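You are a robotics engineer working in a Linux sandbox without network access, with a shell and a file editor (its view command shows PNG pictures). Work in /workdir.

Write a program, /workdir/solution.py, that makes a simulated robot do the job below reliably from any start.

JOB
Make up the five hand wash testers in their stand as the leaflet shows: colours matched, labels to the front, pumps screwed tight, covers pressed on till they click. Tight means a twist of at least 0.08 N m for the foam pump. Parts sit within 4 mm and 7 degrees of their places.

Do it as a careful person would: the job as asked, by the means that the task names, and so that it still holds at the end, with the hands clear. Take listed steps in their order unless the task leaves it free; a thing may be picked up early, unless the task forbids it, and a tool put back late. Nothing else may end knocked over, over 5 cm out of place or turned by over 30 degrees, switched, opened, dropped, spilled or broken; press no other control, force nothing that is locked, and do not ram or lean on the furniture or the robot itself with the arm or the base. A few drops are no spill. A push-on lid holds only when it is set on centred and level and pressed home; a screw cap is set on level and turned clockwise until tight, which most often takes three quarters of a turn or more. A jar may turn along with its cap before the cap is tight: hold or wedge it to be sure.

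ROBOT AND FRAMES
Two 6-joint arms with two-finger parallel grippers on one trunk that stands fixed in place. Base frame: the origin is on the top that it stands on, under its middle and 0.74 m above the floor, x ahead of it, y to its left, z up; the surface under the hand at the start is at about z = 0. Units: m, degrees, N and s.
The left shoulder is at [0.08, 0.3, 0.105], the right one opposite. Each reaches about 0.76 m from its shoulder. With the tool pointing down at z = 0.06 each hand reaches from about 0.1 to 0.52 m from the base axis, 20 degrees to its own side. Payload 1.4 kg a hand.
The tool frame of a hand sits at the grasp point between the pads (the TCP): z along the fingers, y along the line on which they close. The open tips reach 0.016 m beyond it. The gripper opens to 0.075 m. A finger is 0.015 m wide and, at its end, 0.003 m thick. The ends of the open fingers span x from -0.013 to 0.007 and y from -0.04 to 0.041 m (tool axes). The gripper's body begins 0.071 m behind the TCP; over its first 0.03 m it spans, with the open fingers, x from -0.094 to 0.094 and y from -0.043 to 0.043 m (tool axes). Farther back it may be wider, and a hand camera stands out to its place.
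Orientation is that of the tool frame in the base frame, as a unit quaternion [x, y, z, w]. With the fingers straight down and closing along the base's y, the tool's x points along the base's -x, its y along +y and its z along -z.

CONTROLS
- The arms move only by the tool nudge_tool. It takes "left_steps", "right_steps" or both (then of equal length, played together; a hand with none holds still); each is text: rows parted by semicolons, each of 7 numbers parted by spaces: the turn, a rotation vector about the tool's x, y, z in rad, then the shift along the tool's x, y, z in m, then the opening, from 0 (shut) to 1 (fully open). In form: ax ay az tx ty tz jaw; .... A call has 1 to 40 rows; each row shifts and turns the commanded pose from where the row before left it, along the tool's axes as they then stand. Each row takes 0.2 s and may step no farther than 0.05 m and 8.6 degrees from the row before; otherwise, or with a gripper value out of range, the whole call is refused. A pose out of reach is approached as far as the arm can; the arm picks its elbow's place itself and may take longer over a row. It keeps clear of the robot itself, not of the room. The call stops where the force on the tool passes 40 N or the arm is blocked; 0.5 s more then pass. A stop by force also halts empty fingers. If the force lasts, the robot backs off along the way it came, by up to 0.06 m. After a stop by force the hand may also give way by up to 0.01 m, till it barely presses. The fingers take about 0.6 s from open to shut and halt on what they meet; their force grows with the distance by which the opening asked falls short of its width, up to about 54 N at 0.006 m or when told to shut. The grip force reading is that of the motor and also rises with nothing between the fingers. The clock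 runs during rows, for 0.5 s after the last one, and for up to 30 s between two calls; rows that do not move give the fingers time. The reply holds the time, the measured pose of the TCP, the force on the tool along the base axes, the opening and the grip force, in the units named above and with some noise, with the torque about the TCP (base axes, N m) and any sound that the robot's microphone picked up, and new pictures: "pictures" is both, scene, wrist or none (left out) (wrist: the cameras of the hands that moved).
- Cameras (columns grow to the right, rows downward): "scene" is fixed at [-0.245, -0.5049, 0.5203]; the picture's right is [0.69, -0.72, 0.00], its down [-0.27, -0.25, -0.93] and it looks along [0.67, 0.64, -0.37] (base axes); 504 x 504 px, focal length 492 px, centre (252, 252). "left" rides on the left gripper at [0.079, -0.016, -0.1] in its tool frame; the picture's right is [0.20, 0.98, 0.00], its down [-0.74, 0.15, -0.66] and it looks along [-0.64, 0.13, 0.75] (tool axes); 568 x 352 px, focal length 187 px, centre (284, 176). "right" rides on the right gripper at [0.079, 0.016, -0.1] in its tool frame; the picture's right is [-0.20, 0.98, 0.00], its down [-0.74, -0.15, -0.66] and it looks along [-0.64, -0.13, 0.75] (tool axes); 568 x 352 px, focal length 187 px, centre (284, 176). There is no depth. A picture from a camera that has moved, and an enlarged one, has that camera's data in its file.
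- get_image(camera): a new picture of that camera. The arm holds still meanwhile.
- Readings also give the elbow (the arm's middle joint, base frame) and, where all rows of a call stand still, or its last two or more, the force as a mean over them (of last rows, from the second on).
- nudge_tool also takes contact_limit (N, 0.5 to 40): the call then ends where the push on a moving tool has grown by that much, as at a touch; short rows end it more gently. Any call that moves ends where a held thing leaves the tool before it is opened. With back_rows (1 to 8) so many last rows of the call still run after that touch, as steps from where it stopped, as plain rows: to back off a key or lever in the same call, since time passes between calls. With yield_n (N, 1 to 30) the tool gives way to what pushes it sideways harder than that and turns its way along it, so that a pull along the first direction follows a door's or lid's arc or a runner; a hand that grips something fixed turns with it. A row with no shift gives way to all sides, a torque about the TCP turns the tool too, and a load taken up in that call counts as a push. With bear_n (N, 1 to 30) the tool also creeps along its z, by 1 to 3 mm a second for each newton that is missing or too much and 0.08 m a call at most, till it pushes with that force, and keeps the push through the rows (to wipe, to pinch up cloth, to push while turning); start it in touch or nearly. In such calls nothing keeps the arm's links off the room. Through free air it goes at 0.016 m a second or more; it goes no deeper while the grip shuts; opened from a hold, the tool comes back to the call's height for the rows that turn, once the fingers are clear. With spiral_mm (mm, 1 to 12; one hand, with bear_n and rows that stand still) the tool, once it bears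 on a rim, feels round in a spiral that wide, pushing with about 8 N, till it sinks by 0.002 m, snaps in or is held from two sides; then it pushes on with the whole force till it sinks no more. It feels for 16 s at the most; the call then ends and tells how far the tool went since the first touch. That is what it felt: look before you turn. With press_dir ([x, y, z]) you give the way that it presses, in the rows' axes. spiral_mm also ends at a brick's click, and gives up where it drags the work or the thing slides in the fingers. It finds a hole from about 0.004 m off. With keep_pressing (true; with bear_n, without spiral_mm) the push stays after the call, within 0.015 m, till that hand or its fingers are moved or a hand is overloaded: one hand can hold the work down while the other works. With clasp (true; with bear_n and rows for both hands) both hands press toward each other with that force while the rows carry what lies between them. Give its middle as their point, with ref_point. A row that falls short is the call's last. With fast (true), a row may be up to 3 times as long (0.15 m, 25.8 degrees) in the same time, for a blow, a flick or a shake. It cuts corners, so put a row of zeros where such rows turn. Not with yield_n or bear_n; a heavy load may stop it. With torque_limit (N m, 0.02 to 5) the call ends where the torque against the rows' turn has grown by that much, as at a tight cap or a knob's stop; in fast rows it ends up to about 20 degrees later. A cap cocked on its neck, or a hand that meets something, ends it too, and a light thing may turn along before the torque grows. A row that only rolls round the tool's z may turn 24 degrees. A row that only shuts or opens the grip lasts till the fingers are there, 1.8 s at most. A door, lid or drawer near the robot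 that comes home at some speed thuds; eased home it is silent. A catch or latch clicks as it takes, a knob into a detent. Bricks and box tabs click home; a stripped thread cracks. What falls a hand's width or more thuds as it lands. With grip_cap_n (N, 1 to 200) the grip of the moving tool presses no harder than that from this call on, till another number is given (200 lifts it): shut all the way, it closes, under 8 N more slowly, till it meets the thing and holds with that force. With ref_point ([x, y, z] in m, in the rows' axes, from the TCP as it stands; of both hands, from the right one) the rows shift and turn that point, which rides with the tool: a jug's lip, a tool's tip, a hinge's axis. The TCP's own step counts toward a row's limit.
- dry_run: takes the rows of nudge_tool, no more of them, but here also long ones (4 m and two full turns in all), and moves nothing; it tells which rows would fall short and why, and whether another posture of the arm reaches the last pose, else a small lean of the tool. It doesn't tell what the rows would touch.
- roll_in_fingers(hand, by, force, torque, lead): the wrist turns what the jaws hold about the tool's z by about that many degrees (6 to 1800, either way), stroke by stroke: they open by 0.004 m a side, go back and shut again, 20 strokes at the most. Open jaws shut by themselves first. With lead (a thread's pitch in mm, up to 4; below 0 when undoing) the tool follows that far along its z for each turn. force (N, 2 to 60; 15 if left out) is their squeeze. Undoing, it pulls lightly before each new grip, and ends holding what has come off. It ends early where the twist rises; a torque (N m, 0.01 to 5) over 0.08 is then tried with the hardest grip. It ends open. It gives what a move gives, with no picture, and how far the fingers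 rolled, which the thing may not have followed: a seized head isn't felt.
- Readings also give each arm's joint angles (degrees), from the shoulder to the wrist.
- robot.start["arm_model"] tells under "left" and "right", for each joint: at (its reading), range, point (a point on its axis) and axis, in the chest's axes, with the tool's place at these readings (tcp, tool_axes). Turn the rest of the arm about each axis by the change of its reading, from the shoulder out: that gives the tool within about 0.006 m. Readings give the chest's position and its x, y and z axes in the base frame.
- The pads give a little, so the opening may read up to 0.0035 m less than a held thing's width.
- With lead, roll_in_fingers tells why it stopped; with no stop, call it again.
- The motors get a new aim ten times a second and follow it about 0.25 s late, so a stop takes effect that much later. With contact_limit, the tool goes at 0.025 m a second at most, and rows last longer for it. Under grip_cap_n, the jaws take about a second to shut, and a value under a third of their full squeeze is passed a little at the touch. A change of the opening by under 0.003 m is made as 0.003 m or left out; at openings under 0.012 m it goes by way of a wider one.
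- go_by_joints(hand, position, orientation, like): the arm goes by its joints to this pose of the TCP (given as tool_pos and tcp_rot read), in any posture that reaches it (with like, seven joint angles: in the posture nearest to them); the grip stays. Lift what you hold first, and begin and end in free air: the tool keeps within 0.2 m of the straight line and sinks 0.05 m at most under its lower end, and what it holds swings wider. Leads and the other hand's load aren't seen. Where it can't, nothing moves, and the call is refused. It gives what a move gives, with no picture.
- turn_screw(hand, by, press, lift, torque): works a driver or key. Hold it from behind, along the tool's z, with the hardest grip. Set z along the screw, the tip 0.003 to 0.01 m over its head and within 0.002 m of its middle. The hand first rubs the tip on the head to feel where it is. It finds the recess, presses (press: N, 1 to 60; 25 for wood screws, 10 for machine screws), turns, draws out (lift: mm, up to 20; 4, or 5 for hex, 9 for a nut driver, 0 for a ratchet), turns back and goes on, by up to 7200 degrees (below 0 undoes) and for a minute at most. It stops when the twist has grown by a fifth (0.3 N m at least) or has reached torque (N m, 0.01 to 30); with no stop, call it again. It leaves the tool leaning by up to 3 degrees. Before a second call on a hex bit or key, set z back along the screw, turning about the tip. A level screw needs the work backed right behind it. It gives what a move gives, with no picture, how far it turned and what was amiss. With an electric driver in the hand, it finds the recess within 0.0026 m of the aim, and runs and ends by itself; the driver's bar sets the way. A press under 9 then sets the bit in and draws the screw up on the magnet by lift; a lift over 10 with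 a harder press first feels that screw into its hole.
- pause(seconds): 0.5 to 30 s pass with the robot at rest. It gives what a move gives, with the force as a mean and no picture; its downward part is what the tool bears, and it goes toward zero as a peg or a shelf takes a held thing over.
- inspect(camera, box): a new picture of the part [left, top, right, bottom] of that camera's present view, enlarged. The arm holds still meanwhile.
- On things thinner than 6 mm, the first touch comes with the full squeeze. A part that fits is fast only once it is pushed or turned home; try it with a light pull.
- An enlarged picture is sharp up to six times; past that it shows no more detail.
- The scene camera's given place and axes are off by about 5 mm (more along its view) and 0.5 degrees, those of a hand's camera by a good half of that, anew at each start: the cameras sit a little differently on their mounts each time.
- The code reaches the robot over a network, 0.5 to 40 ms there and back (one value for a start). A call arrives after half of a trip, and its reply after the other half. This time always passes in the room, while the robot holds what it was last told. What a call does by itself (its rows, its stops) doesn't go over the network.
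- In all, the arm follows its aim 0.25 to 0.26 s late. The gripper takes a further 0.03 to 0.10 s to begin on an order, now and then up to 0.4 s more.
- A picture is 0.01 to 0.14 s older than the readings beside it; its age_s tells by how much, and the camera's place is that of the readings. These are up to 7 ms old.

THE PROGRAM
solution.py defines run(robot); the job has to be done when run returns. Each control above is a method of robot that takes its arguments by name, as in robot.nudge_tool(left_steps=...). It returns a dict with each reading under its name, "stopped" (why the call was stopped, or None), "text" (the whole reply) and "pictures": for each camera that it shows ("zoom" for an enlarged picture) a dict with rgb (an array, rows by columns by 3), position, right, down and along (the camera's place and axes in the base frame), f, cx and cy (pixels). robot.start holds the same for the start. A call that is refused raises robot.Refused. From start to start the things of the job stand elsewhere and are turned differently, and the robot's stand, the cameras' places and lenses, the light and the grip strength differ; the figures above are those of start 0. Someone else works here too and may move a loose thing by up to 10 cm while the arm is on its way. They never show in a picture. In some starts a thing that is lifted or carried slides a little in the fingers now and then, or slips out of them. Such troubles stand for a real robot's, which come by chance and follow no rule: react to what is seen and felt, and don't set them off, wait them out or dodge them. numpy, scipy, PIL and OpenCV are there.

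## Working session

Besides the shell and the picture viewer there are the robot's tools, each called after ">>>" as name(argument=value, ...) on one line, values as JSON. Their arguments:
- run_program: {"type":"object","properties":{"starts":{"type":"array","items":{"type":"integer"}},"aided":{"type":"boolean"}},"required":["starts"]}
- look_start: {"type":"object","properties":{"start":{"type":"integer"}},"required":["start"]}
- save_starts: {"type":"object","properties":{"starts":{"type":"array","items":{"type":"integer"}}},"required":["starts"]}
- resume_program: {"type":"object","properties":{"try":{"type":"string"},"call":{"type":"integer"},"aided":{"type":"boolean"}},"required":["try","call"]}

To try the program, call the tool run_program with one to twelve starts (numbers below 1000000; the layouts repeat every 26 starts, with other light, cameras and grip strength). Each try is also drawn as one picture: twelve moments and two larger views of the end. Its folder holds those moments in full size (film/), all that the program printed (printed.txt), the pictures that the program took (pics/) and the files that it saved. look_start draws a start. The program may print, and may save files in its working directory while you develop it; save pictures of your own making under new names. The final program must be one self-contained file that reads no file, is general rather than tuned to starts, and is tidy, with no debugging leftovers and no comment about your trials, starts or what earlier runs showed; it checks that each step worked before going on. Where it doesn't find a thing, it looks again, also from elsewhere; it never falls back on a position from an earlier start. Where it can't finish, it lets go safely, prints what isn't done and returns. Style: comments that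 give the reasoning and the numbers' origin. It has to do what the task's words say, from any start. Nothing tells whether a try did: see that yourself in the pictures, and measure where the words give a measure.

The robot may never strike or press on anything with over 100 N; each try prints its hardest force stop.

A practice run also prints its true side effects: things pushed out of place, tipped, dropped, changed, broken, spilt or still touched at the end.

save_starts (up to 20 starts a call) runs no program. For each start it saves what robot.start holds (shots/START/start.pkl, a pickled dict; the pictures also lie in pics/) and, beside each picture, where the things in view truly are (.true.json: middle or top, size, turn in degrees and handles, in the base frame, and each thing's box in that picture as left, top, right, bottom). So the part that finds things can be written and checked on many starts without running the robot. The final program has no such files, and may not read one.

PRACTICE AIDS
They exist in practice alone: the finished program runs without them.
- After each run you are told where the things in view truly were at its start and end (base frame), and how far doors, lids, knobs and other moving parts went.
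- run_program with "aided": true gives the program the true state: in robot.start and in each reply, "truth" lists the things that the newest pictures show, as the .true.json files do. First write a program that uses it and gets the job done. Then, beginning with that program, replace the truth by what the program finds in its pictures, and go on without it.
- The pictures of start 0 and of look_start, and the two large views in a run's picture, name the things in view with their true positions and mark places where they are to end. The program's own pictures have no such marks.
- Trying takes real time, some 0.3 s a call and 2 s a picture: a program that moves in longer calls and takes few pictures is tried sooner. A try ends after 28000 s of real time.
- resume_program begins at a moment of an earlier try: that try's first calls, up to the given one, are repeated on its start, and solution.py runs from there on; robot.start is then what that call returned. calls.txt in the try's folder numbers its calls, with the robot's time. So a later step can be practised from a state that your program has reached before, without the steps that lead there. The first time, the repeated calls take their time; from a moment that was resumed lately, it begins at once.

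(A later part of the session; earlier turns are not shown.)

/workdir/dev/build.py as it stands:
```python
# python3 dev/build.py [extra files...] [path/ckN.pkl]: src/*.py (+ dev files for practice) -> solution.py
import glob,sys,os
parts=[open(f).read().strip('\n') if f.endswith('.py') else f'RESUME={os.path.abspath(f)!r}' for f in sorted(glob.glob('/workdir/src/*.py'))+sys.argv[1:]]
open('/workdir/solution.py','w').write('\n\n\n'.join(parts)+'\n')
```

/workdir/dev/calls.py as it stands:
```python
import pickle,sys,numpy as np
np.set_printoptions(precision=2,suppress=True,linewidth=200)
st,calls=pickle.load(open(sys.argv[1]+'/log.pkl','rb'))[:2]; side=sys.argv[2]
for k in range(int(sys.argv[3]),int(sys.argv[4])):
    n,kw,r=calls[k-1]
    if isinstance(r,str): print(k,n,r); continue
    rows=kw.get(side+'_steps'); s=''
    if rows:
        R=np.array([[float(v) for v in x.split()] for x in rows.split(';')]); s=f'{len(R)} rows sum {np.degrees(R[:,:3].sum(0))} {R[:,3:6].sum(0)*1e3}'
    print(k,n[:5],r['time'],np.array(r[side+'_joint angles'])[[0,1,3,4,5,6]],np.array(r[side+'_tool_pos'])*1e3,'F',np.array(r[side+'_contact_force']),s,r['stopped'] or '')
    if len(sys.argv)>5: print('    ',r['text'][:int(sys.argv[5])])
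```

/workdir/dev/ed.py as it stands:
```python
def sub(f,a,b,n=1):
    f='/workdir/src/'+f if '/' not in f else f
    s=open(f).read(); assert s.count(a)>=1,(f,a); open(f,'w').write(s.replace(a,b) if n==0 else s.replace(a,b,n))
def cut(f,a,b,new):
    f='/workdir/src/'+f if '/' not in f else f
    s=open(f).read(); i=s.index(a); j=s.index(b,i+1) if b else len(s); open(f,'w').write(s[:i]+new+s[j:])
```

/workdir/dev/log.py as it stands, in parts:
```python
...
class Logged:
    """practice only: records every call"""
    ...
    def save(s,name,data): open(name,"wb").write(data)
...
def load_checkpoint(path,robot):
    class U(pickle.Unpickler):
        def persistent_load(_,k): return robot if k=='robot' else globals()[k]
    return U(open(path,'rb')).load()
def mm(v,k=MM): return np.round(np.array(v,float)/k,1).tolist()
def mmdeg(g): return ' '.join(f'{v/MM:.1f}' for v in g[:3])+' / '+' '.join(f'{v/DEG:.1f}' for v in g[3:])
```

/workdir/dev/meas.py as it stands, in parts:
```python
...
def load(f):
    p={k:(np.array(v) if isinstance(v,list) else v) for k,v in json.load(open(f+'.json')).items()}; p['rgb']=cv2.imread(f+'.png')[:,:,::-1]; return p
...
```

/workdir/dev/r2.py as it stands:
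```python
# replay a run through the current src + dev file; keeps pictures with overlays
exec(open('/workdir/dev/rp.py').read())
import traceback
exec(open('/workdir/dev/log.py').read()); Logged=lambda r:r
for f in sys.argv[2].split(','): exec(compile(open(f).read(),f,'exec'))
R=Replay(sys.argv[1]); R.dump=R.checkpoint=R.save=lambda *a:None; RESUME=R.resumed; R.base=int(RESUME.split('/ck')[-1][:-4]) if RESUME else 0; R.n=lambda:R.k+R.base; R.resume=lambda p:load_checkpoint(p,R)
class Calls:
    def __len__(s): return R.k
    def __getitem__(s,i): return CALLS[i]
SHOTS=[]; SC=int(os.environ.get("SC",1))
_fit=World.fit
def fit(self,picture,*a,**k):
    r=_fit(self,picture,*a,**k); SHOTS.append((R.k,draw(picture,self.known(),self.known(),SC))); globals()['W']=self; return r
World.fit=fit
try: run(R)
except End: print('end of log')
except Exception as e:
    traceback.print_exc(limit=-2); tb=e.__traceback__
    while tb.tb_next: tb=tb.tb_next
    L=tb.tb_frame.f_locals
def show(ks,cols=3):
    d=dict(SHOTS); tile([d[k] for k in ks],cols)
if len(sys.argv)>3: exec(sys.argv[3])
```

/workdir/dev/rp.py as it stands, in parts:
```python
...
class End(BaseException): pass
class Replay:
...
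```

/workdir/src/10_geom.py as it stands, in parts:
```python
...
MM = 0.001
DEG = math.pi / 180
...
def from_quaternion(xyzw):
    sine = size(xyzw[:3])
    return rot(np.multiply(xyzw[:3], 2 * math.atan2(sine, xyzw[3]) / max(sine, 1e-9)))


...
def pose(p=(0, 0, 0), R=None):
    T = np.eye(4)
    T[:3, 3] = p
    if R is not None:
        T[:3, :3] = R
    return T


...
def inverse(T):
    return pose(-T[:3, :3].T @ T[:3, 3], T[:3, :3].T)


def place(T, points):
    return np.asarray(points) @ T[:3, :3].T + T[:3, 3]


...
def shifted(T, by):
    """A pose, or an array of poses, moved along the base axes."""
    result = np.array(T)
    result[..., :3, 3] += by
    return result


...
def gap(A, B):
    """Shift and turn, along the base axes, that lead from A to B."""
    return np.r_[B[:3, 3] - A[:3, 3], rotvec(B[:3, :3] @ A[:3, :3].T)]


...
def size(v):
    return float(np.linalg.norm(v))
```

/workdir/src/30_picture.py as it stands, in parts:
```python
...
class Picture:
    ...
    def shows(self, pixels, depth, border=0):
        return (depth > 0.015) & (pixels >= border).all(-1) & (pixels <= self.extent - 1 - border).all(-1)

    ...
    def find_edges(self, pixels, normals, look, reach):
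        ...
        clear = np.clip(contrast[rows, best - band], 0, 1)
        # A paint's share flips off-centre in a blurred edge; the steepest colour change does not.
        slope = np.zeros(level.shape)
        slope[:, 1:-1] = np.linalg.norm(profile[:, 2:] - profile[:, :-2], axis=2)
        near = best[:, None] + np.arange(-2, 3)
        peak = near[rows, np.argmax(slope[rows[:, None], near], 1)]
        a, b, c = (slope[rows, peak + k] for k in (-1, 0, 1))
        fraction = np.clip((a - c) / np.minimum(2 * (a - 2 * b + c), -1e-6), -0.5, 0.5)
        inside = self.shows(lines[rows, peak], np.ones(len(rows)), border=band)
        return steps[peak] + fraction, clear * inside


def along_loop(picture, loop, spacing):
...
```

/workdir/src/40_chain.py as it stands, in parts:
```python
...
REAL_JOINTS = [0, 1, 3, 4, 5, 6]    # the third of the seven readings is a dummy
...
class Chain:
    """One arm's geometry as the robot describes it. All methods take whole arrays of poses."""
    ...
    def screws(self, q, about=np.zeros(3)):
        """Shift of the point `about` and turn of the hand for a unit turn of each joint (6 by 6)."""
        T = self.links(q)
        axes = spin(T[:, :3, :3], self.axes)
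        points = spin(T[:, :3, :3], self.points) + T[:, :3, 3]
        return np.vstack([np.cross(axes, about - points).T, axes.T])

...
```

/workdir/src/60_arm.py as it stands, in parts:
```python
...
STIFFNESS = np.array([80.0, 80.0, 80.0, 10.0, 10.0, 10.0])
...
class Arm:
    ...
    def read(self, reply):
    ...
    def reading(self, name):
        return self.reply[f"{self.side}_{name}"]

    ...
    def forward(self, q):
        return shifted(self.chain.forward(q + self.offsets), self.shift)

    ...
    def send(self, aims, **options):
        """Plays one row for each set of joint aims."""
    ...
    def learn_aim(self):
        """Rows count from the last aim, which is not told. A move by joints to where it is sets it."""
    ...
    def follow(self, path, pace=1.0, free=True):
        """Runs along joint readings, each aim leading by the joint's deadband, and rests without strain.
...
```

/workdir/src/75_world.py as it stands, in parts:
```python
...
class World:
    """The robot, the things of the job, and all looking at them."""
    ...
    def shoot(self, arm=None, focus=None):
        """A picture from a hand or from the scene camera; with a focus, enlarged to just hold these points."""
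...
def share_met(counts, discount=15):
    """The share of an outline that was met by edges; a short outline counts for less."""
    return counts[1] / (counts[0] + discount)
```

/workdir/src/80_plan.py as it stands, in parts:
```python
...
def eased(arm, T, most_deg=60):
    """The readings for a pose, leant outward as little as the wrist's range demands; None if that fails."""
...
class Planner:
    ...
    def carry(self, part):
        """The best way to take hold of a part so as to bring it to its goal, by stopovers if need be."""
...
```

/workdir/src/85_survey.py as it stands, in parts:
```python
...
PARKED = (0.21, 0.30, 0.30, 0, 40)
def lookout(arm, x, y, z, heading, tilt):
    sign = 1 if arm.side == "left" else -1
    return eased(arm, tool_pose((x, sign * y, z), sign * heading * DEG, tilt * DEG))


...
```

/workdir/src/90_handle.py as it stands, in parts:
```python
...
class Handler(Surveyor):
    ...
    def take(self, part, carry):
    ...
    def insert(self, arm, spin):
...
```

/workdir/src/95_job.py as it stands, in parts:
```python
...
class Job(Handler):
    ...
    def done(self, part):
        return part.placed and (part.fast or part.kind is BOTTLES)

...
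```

```bash
cd /workdir; sed -i "s/r\['time'\]/r.get('time')/; s/^    rows=kw/    if side+'_tool_pos' not in r: print(k,n,list(r),r['text'][:200]); continue\n    rows=kw/" dev/calls.py; python3 dev/calls.py runs/021_start22 left 154 176
```

```text
154 get_image ['stopped', 'text', 'taken', 'truth', 'pictures'] taken
155 nudge 249.5 [ 69.5 -18.2 122.6  65.5 120.4  77.3] [181.9 108.3 115.9] F [-0.5  1.7 -2.5] 20 rows sum [26.97  3.68 39.84] [ 319.08  -15.4  -238.21] 
156 get_image ['stopped', 'text', 'taken', 'truth', 'pictures'] taken
157 nudge 251.7 [ 70.5 -17.5 125.4  62.8 121.1  77.8] [180.2 107.8 101.5] F [-0.5 -0.9  0. ] 5 rows sum [ 0.38 -0.32  0.23] [ 7.49  0.14 10.81] 
158 inspect ['stopped', 'text', '1.94 times; it has an f, cx and cy of its own', 'truth', 'pictures'] 1.94 times; it has an f, cx and cy of its own
159 nudge 253.6 [ 70.2 -18.7 125.4  62.2 120.6  77.1] [180.9 105.5 105.5] F [-0.5 -0.1  0.2] 4 rows sum [0.33 0.24 0.21] [-0.33  0.07 -1.02] 
160 inspect ['stopped', 'text', '1.92 times; it has an f, cx and cy of its own', 'truth', 'pictures'] 1.92 times; it has an f, cx and cy of its own
161 nudge 255.6 [ 68.5 -17.8 124.7  62.5 118.9  75.9] [182.6 106.9 104.1] F [-0.1 -0.2 -1.2] 5 rows sum [-0.51  1.58 -0.22] [-3.5   1.57  0.99] 
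162 inspect ['stopped', 'text', '1.99 times; it has an f, cx and cy of its own', 'truth', 'pictures'] 1.99 times; it has an f, cx and cy of its own
163 nudge 257.5 [ 69.2 -18.7 124.7  62.7 118.8  76.2] [179.8 105.4 107.6] F [ 0.7  0.9 -0.3] 4 rows sum [ 0.3  -0.02 -0.03] [ 0.25 -0.4  -1.01] 
164 inspect ['stopped', 'text', '1.98 times; it has an f, cx and cy of its own', 'truth', 'pictures'] 1.98 times; it has an f, cx and cy of its own
165 nudge 259.4 [ 68.9 -17.8 124.6  62.6 118.8  76.1] [180.6 105.3 104.9] F [ 0.  -2.2  1.7] 4 rows sum [-0.23  0.09  0.15] [0.23 0.51 0.76] 
166 inspect ['stopped', 'text', '2.00 times; it has an f, cx and cy of its own', 'truth', 'pictures'] 2.00 times; it has an f, cx and cy of its own
167 nudge 261.3 [ 68.6 -18.6 124.4  62.7 118.8  75.7] [181.6 105.9 108.8] F [-0.7  0.9  0.7] 4 rows sum [ 0.12 -0.06 -0.23] [-0.72  0.12 -0.64] 
168 inspect ['stopped', 'text', '1.97 times; it has an f, cx and cy of its own', 'truth', 'pictures'] 1.97 times; it has an f, cx and cy of its own
169 nudge 263.2 [ 68.8 -17.7 124.8  62.5 118.7  75.8] [180.9 106.6 103.3] F [-0.1  0.9 -0.7] 4 rows sum [0.01 0.13 0.25] [ 1.32 -0.59  0.32] 
170 inspect ['stopped', 'text', '2.00 times; it has an f, cx and cy of its own', 'truth', 'pictures'] 2.00 times; it has an f, cx and cy of its own
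171 nudge 265.3 [ 68.6 -17.8 128.5  58.3 118.7  75.7] [181.9 106.2  88. ] F [ 0.1  0.1 -1.2] 5 rows sum [ 0.06 -0.04 -0.07] [ 7.51  0.84 13.37] 
172 get_image ['stopped', 'text', 'taken', 'truth', 'pictures'] taken
173 nudge 267.5 [ 69.  -17.5 130.5  56.3 119.1  76.8] [180.9 106.2  78.2] F [-0.6  0.2  3. ] 5 rows sum [-0.2  -0.56 -0.21] [ 6.03  1.39 12.06] 
174 get_image ['stopped', 'text', 'taken', 'truth', 'pictures'] taken
175 nudge 269.9 [ 68.9 -17.5 130.5  56.3 119.1  76.8] [181.1 106.4  78.1] F [-0.4 -1.   1.5] 5 rows sum [0. 0. 0.] [0. 0. 0.] 
```

```bash
cd /workdir; python3 dev/calls.py runs/021_start22 left 119 140 | grep nudge; python3 dev/calls.py runs/021_start22 left 85 108 | grep nudge; python3 - <<'E'
import pickle
st,calls=pickle.load(open('runs/021_start22/log.pkl','rb'))[:2]
for k in (126,128,130): print(k+1,calls[k][1])
E
```

```text
120 nudge 205.7 [ 71.3  36.5  57.8  79.7 110.   80.9] [ 217.7 -116.   114.3] F [-2.2  5.7 -2.5] 22 rows sum [-11.88  -1.47 -52.37] [  58.39 -335.46  -43.44] 
122 nudge 207.9 [ 71.1  35.7  61.5  75.9 110.6  80.9] [ 221.6 -117.3  103.9] F [ 0.1 -0.8 -0.8] 5 rows sum [ 0.16 -0.54 -0.39] [-0.19  0.55 10.62] 
124 nudge 209.7 [ 71.2  35.8  61.   76.2 110.6  80.5] [ 221.  -118.   105.3] F [-0.6  4.6 -2.2] 4 rows sum [0.08 0.09 0.84] [ 2.99 -0.5  -0.66] 
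126 nudge 211.5 [ 71.4  36.5  60.4  76.4 110.6  80.5] [ 220.1 -119.1  103. ] F [ 1.2 -5.   2.1] 4 rows sum [ 0.06  0.02 -0.03] [ 0.79 -0.3  -0.2 ] 
128 nudge 213.3 [ 71.3  35.7  61.9  75.3 110.6  80.5] [ 220.5 -118.8  102.9] F [-1.4  3.3 -1.9] 4 rows sum [ 0.3  -0.04 -0.02] [-0.2  -0.19 -1.82] 
130 nudge 215.2 [ 71.3  35.7  61.3  76.  110.5  80.3] [ 219.8 -118.   105.3] F [-1.4  4.2 -1.4] 4 rows sum [-0.25  0.3   0.1 ] [0.79 0.59 1.31] 
132 nudge 217.0 [ 71.3  35.9  60.7  76.  110.5  80.3] [ 220.8 -120.2  106.3] F [ 0.7 -1.1 -0.2] 4 rows sum [ 0.07 -0.19  0.07] [-0.3  -0.21  0.33] 
134 nudge 219.3 [ 71.2  35.6  66.   71.2 110.2  80.3] [ 220.5 -119.9   84.9] F [-1.3  3.7 -1.9] 6 rows sum [ 0.13 -0.07 -0.11] [ 5.29  1.15 14.25] 
136 nudge 221.5 [ 71.2  35.5  67.8  69.5 110.3  80.6] [ 220.9 -119.6   78.1] F [ 0.4 -2.6  2.1] 5 rows sum [-0.22 -0.21 -0.44] [ 1.61  1.86 14.39] 
138 nudge 223.8 [ 71.2  35.5  68.   69.2 110.3  80.6] [ 220.9 -119.8   77.2] F [ 0.2 -2.   2.1] 5 rows sum [0. 0. 0.] [0. 0. 0.] 
139 nudge 225.8 [ 73.8  36.5  52.7  84.1 110.6  83.5] [ 200.8 -122.3  136.2] F [-1.1  4.9 -4.2] 7 rows sum [0.13 0.42 0.17] [  1.25  -3.57 -62.71] 
86 nudge 165.8 [ 67.5  21.8  81.5  65.9  88.9 -12. ] [208.2 -42.5 107.6] F [-0.1 -0.2 -1.1] 23 rows sum [10.56 -1.71 42.54] [-206.24 -358.28   -7.17] 
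88 nudge 167.8 [ 67.6  20.5  84.9  62.3  88.4 -12.8] [207.2 -44.  100.9] F [ 0.2  0.  -0.7] 5 rows sum [ 0.24 -1.17  0.88] [-0.14 -0.55  9.84] 
90 nudge 169.5 [ 67.4  20.5  84.7  62.6  88.3 -13. ] [208.4 -42.8 101.6] F [-1.4  3.  -1.4] 4 rows sum [ 0.25  0.4  -0.06] [0.32 2.47 1.77] 
92 nudge 171.2 [ 67.9  21.   84.2  62.6  88.9 -13. ] [207.5 -45.6 101.1] F [ 1.6 -2.3  0.5] 4 rows sum [-0.63  0.17  0.75] [-0.7  -1.13  0.47] 
94 nudge 172.8 [ 67.8  21.   84.1  62.3  88.9 -13.1] [209.  -46.8 101.3] F [ 1.6 -3.7  1.4] 4 rows sum [ 0.07 -0.08  0.04] [-0.52 -1.53  0.34] 
96 nudge 174.4 [ 67.9  21.1  84.1  62.5  88.9 -13.3] [207.9 -46.5 101.1] F [ 0.  -0.7  0.1] 4 rows sum [0.05 0.04 0.26] [ 0.66 -0.76 -0.81] 
98 nudge 176.1 [ 68.   20.7  84.8  62.3  88.9 -13.9] [207.3 -44.4 100.5] F [ 1.5 -1.   1.1] 4 rows sum [ 0.01 -0.22  0.63] [-0.04  0.05 -1.39] 
100 nudge 177.7 [ 68.   20.6  84.5  62.4  88.7 -13.9] [206.7 -45.6 102.2] F [ 1.  -2.8  0.5] 4 rows sum [ 0.2  -0.2   0.01] [-0.27  0.15  0.19] 
102 nudge 179.8 [ 67.8  20.6  88.2  58.5  88.6 -14.1] [207.7 -45.1  85.9] F [-0.6  0.9 -0.8] 6 rows sum [ 0.03 -0.12  0.05] [ 4.79  1.44 15.33] 
104 nudge 181.8 [ 67.8  19.7  91.7  54.9  88.4 -14.2] [207.2 -44.4  76.4] F [-0.6  1.5  0.4] 5 rows sum [ 0.09 -0.59  0.24] [ 2.96 -1.99 13.1 ] 
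106 nudge 184.0 [ 67.8  19.7  91.7  54.9  88.4 -14.2] [207.  -44.6  76.4] F [-1.2  1.3  0.1] 5 rows sum [0. 0. 0.] [0. 0. 0.] 
107 nudge 186.2 [ 67.4  16.7  82.6  67.1  88.4 -14.4] [205.1 -32.6 133.7] F [ 0.5 -2.6  0.7] 8 rows sum [-0.33 -0.2  -0.26] [ -3.16   2.92 -62.95] 
127 {'camera': 'left', 'box': [149, 56, 419, 223]}
129 {'camera': 'left', 'box': [149, 56, 418, 223]}
131 {'camera': 'left', 'box': [148, 55, 420, 223]}
```

```bash
cd /workdir; cat > dev/t14.py <<'E'
exec(open('/workdir/dev/rp.py').read())
st,calls=pickle.load(open(sys.argv[1]+'/log.pkl','rb'))[:2]; side=sys.argv[2]
ch=Chain(st['arm_model'][side],np.array(st['chest position']))
for k in range(int(sys.argv[3]),int(sys.argv[4])):
    n,kw,r=calls[k-1]
    if isinstance(r,str) or side+'_tool_pos' not in r: continue
    q=np.radians(r[side+'_joint angles'])[REAL_JOINTS]; T=pose(r[side+'_tool_pos'],from_quaternion(r[side+'_tcp_rot']))
    g=gap(ch.forward(q),T); w=np.r_[r[side+'_contact_force'],r[side+'_ft_torque']]
    print(k,np.degrees(q),g[:3]/MM,g[3:]/DEG,'F',w,'strain',-ch.screws(q,T[:3,3]).T@w/STIFFNESS/DEG)
E
python3 dev/t14.py runs/021_start22 left 119 140
```

```text
120 [ 71.3  36.5  57.8  79.7 110.   80.9] [0.08 0.   0.26] [-0.06 -0.04 -0.06] F [-2.2   5.7  -2.5  -0.03  0.    0.  ] strain [-0.01 -0.7  -1.35 -8.65  0.48  1.48]
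122 [ 71.1  35.7  61.5  75.9 110.6  80.9] [-0.01  0.05 -0.17] [ 0.14 -0.05  0.07] F [ 0.1  -0.8  -0.8   0.01  0.02  0.  ] strain [-0.06 -0.26 -0.05  0.91  0.34 -0.17]
124 [ 71.2  35.8  61.   76.2 110.6  80.5] [-0.02 -0.11 -0.27] [ 0.09 -0.02 -0.05] F [-0.6   4.6  -2.2   0.    0.03  0.02] strain [ 0.37 -0.68 -1.13 -6.71 -0.58  1.1 ]
126 [ 71.4  36.5  60.4  76.4 110.6  80.5] [ 0.1   0.66 -0.12] [0.04 0.01 0.08] F [ 1.2  -5.    2.1   0.04  0.02 -0.01] strain [-0.22  0.62  1.16  7.16  0.34 -1.18]
128 [ 71.3  35.7  61.9  75.3 110.6  80.5] [ 0.06 -0.2   0.52] [-0.16 -0.02 -0.01] F [-1.4   3.3  -1.9  -0.03  0.02 -0.04] strain [-0.07 -0.57 -0.91 -5.11  0.6   1.06]
130 [ 71.3  35.7  61.3  76.  110.5  80.3] [-0.1  -0.14  0.37] [-0.01 -0.02 -0.11] F [-1.4   4.2  -1.4  -0.05 -0.03  0.03] strain [ 0.08 -0.39 -0.91 -6.04 -0.03  0.86]
132 [ 71.3  35.9  60.7  76.  110.5  80.3] [ 0.18 -0.22  0.  ] [-0.   -0.03  0.05] F [ 0.7  -1.1  -0.2   0.    0.02  0.  ] strain [ 0.08 -0.07  0.15  1.7  -0.16 -0.3 ]
134 [ 71.2  35.6  66.   71.2 110.2  80.3] [ 0.05 -0.07 -0.1 ] [ 0.1  -0.02  0.02] F [-1.3   3.7  -1.9  -0.06  0.    0.05] strain [ 0.07 -0.6  -0.99 -5.42  0.24  0.61]
136 [ 71.2  35.5  67.8  69.5 110.3  80.6] [0.2  0.17 0.27] [-0.    0.07  0.05] F [ 0.4  -2.6   2.1   0.02  0.07 -0.04] strain [-0.21  0.67  0.83  3.66  0.65 -0.44]
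138 [ 71.2  35.5  68.   69.2 110.3  80.6] [0.06 0.38 0.21] [ 0.1  -0.01  0.05] F [ 0.2  -2.    2.1   0.01  0.06  0.02] strain [-0.16  0.66  0.73  2.85  0.56 -0.62]
139 [ 73.8  36.5  52.7  84.1 110.6  83.5] [-0.07  0.01 -0.35] [ 0.04  0.04 -0.06] F [-1.1   4.9  -4.2  -0.09 -0.02 -0.04] strain [ 0.13 -1.1  -1.39 -7.06  0.11  1.37]
```

```bash
cd /workdir; cat > dev/x8.py <<'E'
def run(robot):
    robot=Logged(robot); J=Job(robot); a=J.arms[0]; out=[]
    for arm in J.arms: arm.follow([eased(arm, shifted(arm.frame, (-0.02, 0, 0.09))), lookout(arm, *PARKED)])
    q=np.radians([71.3,30,61,76,110.6,80.5]); a.follow([q-np.radians([0,15,0,0,0,0]),q])
    for j in (1,2,3):
        a.aim_known=False; a.learn_aim(); q0=a.q.copy()
        for v in [.4,.8,1.2,1.6,1.2,.8,.4,0,-.4,-.8,-1.2,-1.6,-.8,0,0]:
            aim=q0.copy(); aim[j]+=v*DEG; t=time.time(); a.send(np.array([aim,aim]))
            out.append((j,v,np.degrees(a.q-q0),a.reading('contact_force'),a.reading('ft_torque'),time.time()-t))
    t=time.time(); J.world.shoot(a); t1=time.time(); J.world.shoot(a,np.array([[.2,-.1,0],[.25,-.15,.05]])); print(t1-t,time.time()-t1)
    robot.save('x.pkl',pickle.dumps(out))
E
python3 dev/build.py dev/log.py dev/x8.py
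```

```text
(no output)
```

>>> run_program(starts=[22], aided=true)

```text
start 22: the program ran to its end; ended at 57 s after 55 calls; force stops 0; side effects: none; picture: runs/022_start22/film.png
truly, at the start (base frame, m): tester stand middle [0.202, 0.044, 0.017], turned -80.0 degrees; tester bottle middle [0.41, 0.151, 0.044], turned -102.0 degrees; tester bottle middle [0.479, 0.378, 0.044], turned -34.0 degrees; tester bottle middle [0.314, -0.019, 0.044], turned -49.0 degrees; tester bottle middle [0.4, 0.332, 0.044], turned -34.0 degrees; tester bottle middle [0.406, 0.23, 0.044], turned -135.0 degrees; foam pump middle [0.414, -0.036, 0.065], turned -88.0 degrees; pump cover middle [0.277, 0.29, 0.017], turned 117.0 degrees; foam pump middle [0.418, -0.186, 0.065], turned -38.0 degrees; pump cover middle [0.301, 0.17, 0.017], turned 93.0 degrees; foam pump middle [0.413, 0.014, 0.065], turned 12.0 degrees; pump cover middle [0.332, 0.225, 0.017], turned 107.0 degrees; foam pump middle [0.416, -0.086, 0.065], turned 62.0 degrees; pump cover middle [0.341, 0.094, 0.017], turned -140.0 degrees; foam pump middle [0.417, -0.136, 0.065], turned 112.0 degrees; pump cover middle [0.237, 0.392, 0.017], turned 100.0 degrees
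truly, at the end (base frame, m): tester stand middle [0.202, 0.044, 0.017], turned -80.0 degrees; tester bottle middle [0.41, 0.151, 0.044], turned -102.0 degrees; tester bottle middle [0.479, 0.378, 0.044], turned -34.0 degrees; tester bottle middle [0.314, -0.019, 0.044], turned -49.0 degrees; tester bottle middle [0.4, 0.332, 0.044], turned -34.0 degrees; tester bottle middle [0.406, 0.23, 0.044], turned -135.0 degrees; foam pump middle [0.414, -0.036, 0.065], turned -88.0 degrees; pump cover middle [0.277, 0.29, 0.017], turned 117.0 degrees; foam pump middle [0.418, -0.186, 0.065], turned -38.0 degrees; pump cover middle [0.301, 0.17, 0.017], turned 93.0 degrees; foam pump middle [0.413, 0.014, 0.065], turned 12.0 degrees; pump cover middle [0.332, 0.225, 0.017], turned 107.0 degrees; foam pump middle [0.416, -0.086, 0.065], turned 62.0 degrees; pump cover middle [0.341, 0.094, 0.017], turned -140.0 degrees; foam pump middle [0.417, -0.136, 0.065], turned 112.0 degrees; pump cover middle [0.237, 0.392, 0.017], turned 100.0 degrees
0.3187680244445801 0.22711849212646484
```

```bash
cd /workdir; python3 - <<'E'
import pickle,glob,numpy as np
np.set_printoptions(precision=2,suppress=True,linewidth=170)
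d=sorted(glob.glob('runs/*'))[-1]
for j,v,q,F,T,t in pickle.load(open(d+'/x.pkl','rb')): print(j,f'{v:5}',q[1:4],F,T,round(t,2))
E
```

```text
1   0.4 [ 0.11  0.7  -0.23] [-0.8, 6.2, -2.9] [-0.06, -0.01, -0.05] 0.53
1   0.8 [ 0.07  0.77 -0.32] [-1.0, 1.6, -0.6] [-0.02, 0.03, 0.01] 0.45
1   1.2 [ 0.61  0.37 -0.03] [-1.9, 7.2, -3.6] [-0.03, 0.0, -0.05] 0.44
1   1.6 [ 1.07  0.36 -0.02] [-1.0, 3.7, -1.3] [-0.02, 0.02, -0.02] 0.44
1   1.2 [ 1.12 -0.01  0.17] [-1.0, 6.8, -4.2] [-0.02, -0.02, 0.02] 0.45
1   0.8 [ 1.09 -0.01  0.08] [-0.2, 2.6, -1.7] [-0.07, -0.01, -0.01] 0.45
1   0.4 [1.03 0.01 0.06] [0.3, -0.7, 0.4] [-0.04, 0.03, -0.02] 0.54
1     0 [0.88 0.07 0.07] [1.7, -2.5, 0.6] [0.04, -0.02, 0.01] 0.45
1  -0.4 [ 0.78 -0.01  0.1 ] [0.9, -3.0, 0.5] [0.01, 0.04, -0.01] 0.47
1  -0.8 [-0.16  0.51 -0.32] [-0.4, -2.0, -0.4] [-0.02, 0.01, -0.01] 0.47
1  -1.2 [-0.24  0.48 -0.31] [0.7, -1.8, -0.5] [-0.01, 0.0, -0.03] 0.45
1  -1.6 [-0.61  0.3  -0.11] [-0.6, -1.6, 0.6] [0.02, -0.05, 0.01] 0.46
1  -0.8 [-0.73  0.57 -0.24] [0.7, -3.4, 2.0] [0.0, -0.03, -0.01] 0.57
1     0 [-0.68  0.8  -0.32] [0.1, 1.0, 0.8] [0.02, -0.01, -0.01] 0.46
1     0 [-0.68  0.81 -0.31] [-0.5, -0.3, 0.3] [0.0, 0.01, -0.02] 0.44
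2   0.4 [-0.    0.27 -0.04] [0.4, -2.0, 1.4] [0.02, 0.01, 0.05] 0.45
2   0.8 [-0.02  0.34 -0.06] [1.4, 0.0, 1.7] [0.02, 0.02, -0.02] 0.47
2   1.2 [ 0.01  0.9  -0.02] [1.4, -2.8, 1.3] [0.01, 0.03, -0.03] 0.55
2   1.6 [-0.01  1.15 -0.02] [1.1, -2.5, 2.0] [0.02, 0.02, 0.0] 0.47
2   1.2 [ 0.01  1.15 -0.04] [0.2, 0.5, 0.3] [-0.01, -0.02, 0.0] 0.45
2   0.8 [0.01 0.76 0.15] [-0.9, 4.3, -2.7] [-0.02, -0.06, 0.04] 0.46
2   0.4 [0.01 0.66 0.13] [-0.4, 0.8, -0.5] [0.01, 0.0, 0.0] 0.45
2     0 [0.01 0.32 0.1 ] [-0.6, 3.8, -2.5] [-0.03, -0.02, 0.01] 0.46
2  -0.4 [-0.    0.3   0.09] [-0.8, 2.7, -1.2] [0.02, 0.0, -0.01] 0.57
2  -0.8 [0.  0.2 0. ] [-0.4, 1.1, -1.3] [0.05, 0.0, 0.03] 0.45
2  -1.2 [-0.02 -0.73  0.07] [-0.3, 2.9, -1.2] [0.0, 0.01, -0.02] 0.43
2  -1.6 [-0.02 -1.09  0.01] [0.7, -3.4, 2.1] [0.08, 0.01, -0.04] 0.48
2  -0.8 [ 0.02 -1.08  0.11] [-0.5, 1.8, -0.9] [-0.02, -0.01, 0.01] 0.45
2     0 [ 0.03 -0.73 -0.07] [-0.9, 1.3, 0.4] [-0.03, -0.01, -0.01] 0.44
2     0 [ 0.03 -0.73 -0.07] [-0.8, 1.0, -0.4] [0.0, -0.02, 0.02] 0.52
3   0.4 [-0.03  0.07 -0.02] [0.6, -2.9, 0.9] [0.01, 0.0, -0.04] 0.44
3   0.8 [-0.01  0.08  0.49] [-0.7, 3.2, -1.6] [-0.05, -0.04, 0.03] 0.51
3   1.2 [-0.01  0.08  0.59] [0.6, -1.9, 0.6] [-0.08, 0.02, 0.0] 0.44
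3   1.6 [-0.01  0.08  1.38] [0.7, -0.5, -0.3] [-0.01, 0.01, 0.01] 0.44
3   1.2 [-0.01  0.08  1.38] [1.1, 1.9, -2.0] [0.01, -0.02, 0.01] 0.54
3   0.8 [-0.02  0.11  1.01] [-0.2, 1.4, -0.9] [-0.02, -0.01, -0.02] 0.44
3   0.4 [-0.03 -0.02  1.  ] [-0.5, 2.1, -0.9] [0.04, -0.03, 0.03] 0.44
3     0 [ 0.06 -0.71  0.62] [0.8, -1.9, 1.2] [0.01, 0.02, -0.01] 0.45
3  -0.4 [ 0.07 -0.7   0.62] [-0.2, 1.9, -1.4] [0.02, 0.02, -0.02] 0.43
3  -0.8 [ 0.04 -0.32 -0.27] [0.1, 0.4, -0.7] [-0.03, 0.0, 0.03] 0.44
3  -1.2 [ 0.01 -0.32 -0.62] [-0.1, -1.5, 1.0] [0.06, -0.01, -0.01] 0.5
3  -1.6 [ 0.02 -0.31 -0.85] [0.0, 0.7, 0.0] [0.03, 0.0, -0.04] 0.43
3  -0.8 [ 0.05 -0.32 -0.69] [-0.6, 1.2, -0.8] [-0.01, -0.02, -0.06] 0.42
3     0 [ 0.03 -0.41  0.24] [-0.5, 3.5, -2.0] [-0.04, -0.01, 0.02] 0.42
3     0 [ 0.06 -0.46  0.27] [0.5, 4.0, -2.5] [0.01, 0.01, 0.02] 0.42
```

```bash
cd /workdir; cat > dev/mv3.py <<'E'
import pickle,sys,numpy as np
np.set_printoptions(precision=2,suppress=True,linewidth=170)
S=[]
for d in sys.argv[1:]:
    M=pickle.load(open(d+'/moves.pkl','rb'))
    for side in ('left','right'):
        m=[x for x in M if x[0]==side and x[4]]
        if len(m)<15: continue
        q0,g,lead,q1=[np.degrees(np.array([x[i] for x in m])) for i in (1,2,3,7)]
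        D=g-q0; w=np.clip(D/.1,-1,1); S.append((D,w,g+w*lead-q1))
dd=np.array([.4,.62,.6,.58,.5,.48])
for thr in (.3,1):
  for gain in (0,.15,.3,.5,.7):
    E=[[] for _ in range(6)]
    for D,w,y in S:
        b=np.zeros(6)
        for k in range(len(D)):
            e=y[k]-w[k]*dd-b; use=np.abs(D[k])>thr
            for j in range(6):
                if 1<abs(D[k,j]) and np.abs(D[k]).max()<15: E[j].append((e[j],w[k,j]))
            b+=gain*e*use
    print(thr,gain,np.array([np.sqrt(np.mean(np.array(e)[:,0]**2)) for e in E]),np.array([np.mean(np.prod(e,1)) for e in E]),[len(e) for e in E])
E
python3 dev/mv3.py runs/021_start22 runs/021_start15
```

```text
0.3 0 [0.35 0.36 0.52 0.39 0.37 0.37] [0.06 0.17 0.04 0.12 0.18 0.1 ] [22, 38, 73, 67, 6, 24]
0.3 0.15 [0.36 0.26 0.36 0.32 0.32 0.35] [0.05 0.12 0.02 0.12 0.15 0.03] [22, 38, 73, 67, 6, 24]
0.3 0.3 [0.37 0.24 0.36 0.33 0.3  0.35] [ 0.02  0.1   0.02  0.13  0.15 -0.  ] [22, 38, 73, 67, 6, 24]
0.3 0.5 [0.37 0.24 0.37 0.33 0.28 0.33] [-0.02  0.06  0.02  0.13  0.13 -0.02] [22, 38, 73, 67, 6, 24]
0.3 0.7 [0.37 0.25 0.4  0.35 0.27 0.32] [-0.05  0.03  0.01  0.14  0.1  -0.03] [22, 38, 73, 67, 6, 24]
1 0 [0.35 0.36 0.52 0.39 0.37 0.37] [0.06 0.17 0.04 0.12 0.18 0.1 ] [22, 38, 73, 67, 6, 24]
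1 0.15 [0.36 0.28 0.36 0.33 0.34 0.36] [0.04 0.14 0.01 0.12 0.17 0.04] [22, 38, 73, 67, 6, 24]
1 0.3 [0.37 0.24 0.36 0.33 0.32 0.36] [0.02 0.11 0.01 0.11 0.18 0.01] [22, 38, 73, 67, 6, 24]
1 0.5 [0.37 0.23 0.38 0.35 0.31 0.35] [-0.02  0.07  0.01  0.11  0.18 -0.  ] [22, 38, 73, 67, 6, 24]
1 0.7 [0.37 0.24 0.4  0.37 0.3  0.35] [-0.06  0.04 -0.    0.11  0.17 -0.  ] [22, 38, 73, 67, 6, 24]
```

```bash
cd /workdir; cat > /tmp/stop.py <<'E'
_f2=World.fit
def f2(self,picture,*a,**k):
    r=_f2(self,picture,*a,**k); PICS[R.k]=picture
    if R.k>=int(os.environ['STOP']): raise End()
    return r
PICS={}; World.fit=f2
E
sed -i 's/^try: run(R)/if "STOP" in os.environ: exec(open("\/workdir\/dev\/stop.py").read())\ntry: run(R)/' dev/r2.py; cp /tmp/stop.py dev/stop.py
STOP=47 SC=3 python3 dev/r2.py runs/021_start22 dev/full.py "d=dict(SHOTS); print(sorted(d)); tile([d[35][100:850,450:1300],d[47][100:850,450:1300]],2)"
```

```text
cpu 32
end of log
[22, 25, 27, 29, 35, 37, 39, 41, 43, 46, 47]
```

View /workdir/dev/m.png

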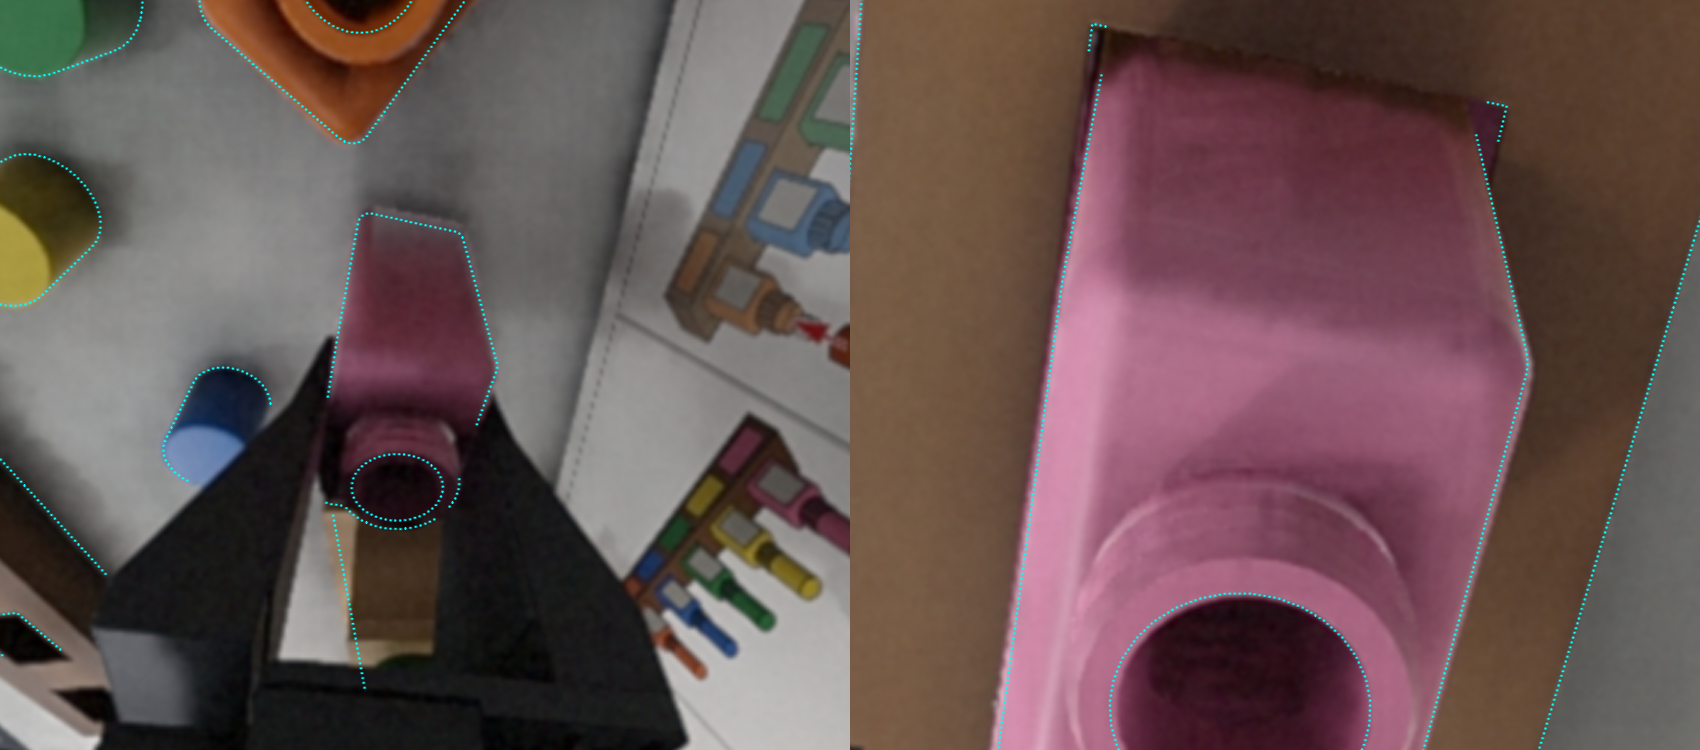

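```bash
cd /workdir; cat > dev/t15.py <<'E'
# replays each take from its checkpoint; prints the in-hand estimate
exec(open('/workdir/dev/rp.py').read()); exec(open('/workdir/dev/log.py').read())
NM={'bottle':'tester bottle','pump':'foam pump','cover':'pump cover'}
def err(R,part):
    T=[t for t in R.truth if t['name']==NM[part.kind.name]]; c=place(part.frame,part.shape.middle); t=min(T,key=lambda t:size(np.array(t['centre'])-c)); return t['centre']-c
_wf=World.fit
def wf(s,p,*a):
    r=_wf(s,p,*a)
    for arm in s.arms:
        if arm.held: LOG.append(round(share_met(r[arm.held]),2))
    return r
World.fit=wf
for d in sys.argv[1:]:
    R=Replay(d)
    for k in sorted(int(f.split('ck')[-1][:-4]) for f in glob.glob(d+'/ck*.pkl')):
        J=load_checkpoint(f'{d}/ck{k}.pkl',R); R.k=k; W=J.world; LOG=[]
        parts=[p for p in W.bottles if not J.done(p)] or [p for p in W.pumps if not J.done(p)]
        if any(p.placed for p in parts): continue
        c,p=min(((J.planner.carry(p),p) for p in parts if p.found),key=lambda x:x[0].cost+x[1].turns)
        try: J.take(p,c)
        except (Trouble,End) as e: print(k,e); continue
        print(k,p.name,mmdeg(gap(inverse(c.grasp)@pose(p.kind.grip),p.state@pose(p.kind.grip))),'| err',mm(err(R,p)),LOG)
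E
python3 dev/t15.py runs/021_start22 runs/021_start15 > /tmp/a.txt &
cp src/30_picture.py /tmp/30_old.py; sleep 3
python3 - <<'E'
import sys; sys.path.insert(0,'/workdir/dev')
from ed import *
sub('30_picture.py','''        inside = self.shows(lines[rows, peak], np.ones(len(rows)), border=band)
        return steps[peak] + fraction, clear * inside''','''        inside = self.shows(lines[rows, peak], np.ones(len(rows)), border=band)
        # Where gloss mirrors the background, paint fades out gradually and short of the true edge.
        whole = np.linalg.norm(profile[rows, best + band] - profile[rows, best - band], axis=1)
        return steps[peak] + fraction, clear * inside * (b > 0.4 * whole)''')
E
python3 dev/t15.py runs/021_start22 runs/021_start15 > /tmp/b.txt; wait; cat /tmp/a.txt /tmp/b.txt
```

```text
22 pink bottle 1.5 -0.7 -3.0 / -0.5 -3.8 0.3 | err [-0.9, -1.9, -2.3] [np.float64(0.49), np.float64(0.53), np.float64(0.62)]
53 green bottle -0.9 -0.4 -0.2 / 0.3 -0.6 1.7 | err [-0.6, 0.3, 0.3] [np.float64(0.51), np.float64(0.52), np.float64(0.57)]
75 blue bottle 1.7 -0.4 -2.0 / -0.7 -1.1 1.0 | err [-0.5, -1.2, -1.7] [np.float64(0.49), np.float64(0.57), np.float64(0.55)]
109 orange bottle 2.7 -0.1 -2.3 / -0.1 -1.1 0.5 | err [-0.8, -1.3, -0.9] [np.float64(0.55), np.float64(0.62), np.float64(0.62)]
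141 yellow bottle 0.8 0.2 -0.1 / -0.4 -0.5 -0.2 | err [-1.9, -0.9, 1.5] [np.float64(0.7), np.float64(0.7), np.float64(0.68)]
178 green pump -1.1 0.4 -0.2 / 0.0 0.3 0.4 | err [-2.7, -1.4, 0.5] [np.float64(0.6), np.float64(0.58), np.float64(0.59)]
269 blue pump -0.5 -0.1 1.2 / -0.3 -0.3 1.3 | err [-2.2, -1.2, 0.3] [np.float64(0.52), np.float64(0.54), np.float64(0.54)]
356 orange pump -0.1 -1.0 -0.7 / 0.7 -3.4 2.3 | err [-0.7, 1.8, 0.2] [np.float64(0.5), np.float64(0.49), np.float64(0.55)]
452 pink pump -1.1 0.5 1.1 / 0.4 3.2 -1.2 | err [-2.5, -0.4, 0.5] [np.float64(0.43), np.float64(0.49), np.float64(0.49)]
22 green bottle -0.9 0.4 0.3 / -0.5 -1.0 -2.1 | err [1.8, 0.9, 0.3] [np.float64(0.61), np.float64(0.6), np.float64(0.6)]
53 pink bottle -0.1 0.0 -0.6 / -0.2 -0.2 0.9 | err [1.6, 0.2, -0.6] [np.float64(0.46), np.float64(0.52), np.float64(0.53)]
76 yellow bottle -0.2 0.1 -0.9 / 0.0 -0.2 -0.5 | err [2.2, 0.7, -0.1] [np.float64(0.74), np.float64(0.73), np.float64(0.73)]
97 blue bottle -0.7 0.7 0.6 / -0.1 -0.0 -1.5 | err [3.0, 0.5, -0.2] [np.float64(0.59), np.float64(0.59), np.float64(0.59)]
148 orange bottle -0.3 -0.2 -6.0 / -0.2 -6.0 -1.8 | err [0.4, 1.7, -6.4] [np.float64(0.37), np.float64(0.35), np.float64(0.42)]
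177 green pump 0.2 0.2 1.2 / 0.1 -0.3 -1.1 | err [0.9, 1.1, 0.0] [np.float64(0.55), np.float64(0.54), np.float64(0.45)]
258 blue pump -1.1 0.0 0.3 / -0.0 -0.3 -1.4 | err [0.4, 1.1, 0.5] [np.float64(0.43), np.float64(0.43), np.float64(0.4)]
358 orange pump 0.5 -0.3 1.1 / -0.0 0.2 0.1 | err [-1.2, 1.6, 1.0] [np.float64(0.63), np.float64(0.63), np.float64(0.65)]
22 pink bottle 1.7 -0.8 -3.2 / -0.4 -3.8 0.9 | err [-0.7, -2.0, -2.4] [np.float64(0.43), np.float64(0.51), np.float64(0.57)]
53 green bottle -0.3 -0.7 -1.5 / -0.1 -1.0 1.7 | err [0.1, -0.1, -0.9] [np.float64(0.51), np.float64(0.55), np.float64(0.52)]
75 blue bottle 0.3 0.3 -0.2 / 0.0 0.3 0.8 | err [-2.0, -0.8, -0.1] [np.float64(0.51), np.float64(0.52), np.float64(0.55)]
   (skip 119 get_image wanted nudge_tool )
   (skip 121 get_image wanted nudge_tool )
   (skip 123 inspect wanted nudge_tool )
   (skip 125 inspect wanted nudge_tool )
   (skip 127 inspect wanted get_image )
   (skip 128 nudge_tool wanted get_image )
   (skip 129 inspect wanted get_image )
   (skip 130 nudge_tool wanted get_image )
   (skip 131 inspect wanted get_image )
   (skip 132 nudge_tool wanted get_image )
   (skip 133 inspect wanted get_image )
   (skip 134 nudge_tool wanted get_image )
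109 orange bottle -205.8 298.3 113.4 / 17.5 -0.2 49.4 | err [70.9, 148.1, 1.3] [np.float64(0.0), np.float64(0.0), np.float64(0.0)]
141 yellow bottle 0.8 0.2 -0.1 / -0.5 -0.5 -0.2 | err [-1.9, -0.8, 1.5] [np.float64(0.7), np.float64(0.7), np.float64(0.68)]
178 green pump -1.0 0.4 -0.3 / -0.1 0.3 -0.1 | err [-2.6, -1.4, 0.4] [np.float64(0.6), np.float64(0.58), np.float64(0.58)]
269 blue pump -0.5 -0.1 1.3 / -0.3 -0.2 1.2 | err [-2.2, -1.2, 0.3] [np.float64(0.53), np.float64(0.52), np.float64(0.52)]
356 orange pump 0.7 -0.8 -2.7 / 1.4 -5.2 2.0 | err [-0.8, 2.3, -2.0] [np.float64(0.47), np.float64(0.49), np.float64(0.54)]
452 pink pump -1.1 0.7 2.7 / 0.5 7.7 -1.9 | err [-2.5, -1.0, 1.6] [np.float64(0.43), np.float64(0.46), np.float64(0.5)]
22 green bottle -0.9 0.4 0.3 / -0.5 -1.0 -2.2 | err [1.8, 0.9, 0.3] [np.float64(0.58), np.float64(0.57), np.float64(0.58)]
53 pink bottle -0.0 -0.0 -0.7 / -0.3 -0.3 0.9 | err [1.5, 0.2, -0.8] [np.float64(0.43), np.float64(0.51), np.float64(0.49)]
76 yellow bottle -0.1 0.1 -1.0 / -0.0 -0.3 -0.4 | err [2.2, 0.7, -0.1] [np.float64(0.73), np.float64(0.73), np.float64(0.73)]
97 blue bottle -0.7 0.7 0.6 / -0.2 -0.1 -1.6 | err [3.0, 0.5, -0.2] [np.float64(0.58), np.float64(0.57), np.float64(0.57)]
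148 orange bottle 1.2 0.6 -1.6 / -0.7 0.5 -2.3 | err [3.7, 0.7, -2.4] [np.float64(0.4), np.float64(0.44), np.float64(0.47)]
177 green pump 0.2 0.3 1.3 / 0.3 -0.3 -0.3 | err [0.7, 1.1, 0.2] [np.float64(0.55), np.float64(0.54), np.float64(0.45)]
258 blue pump -1.1 0.0 0.3 / 0.1 -0.4 -1.5 | err [0.5, 1.0, 0.1] [np.float64(0.41), np.float64(0.41), np.float64(0.44)]
358 orange pump 0.5 -0.3 1.1 / -0.0 0.2 0.1 | err [-0.5, 2.1, 1.4] [np.float64(0.63), np.float64(0.63), np.float64(0.63)]
```

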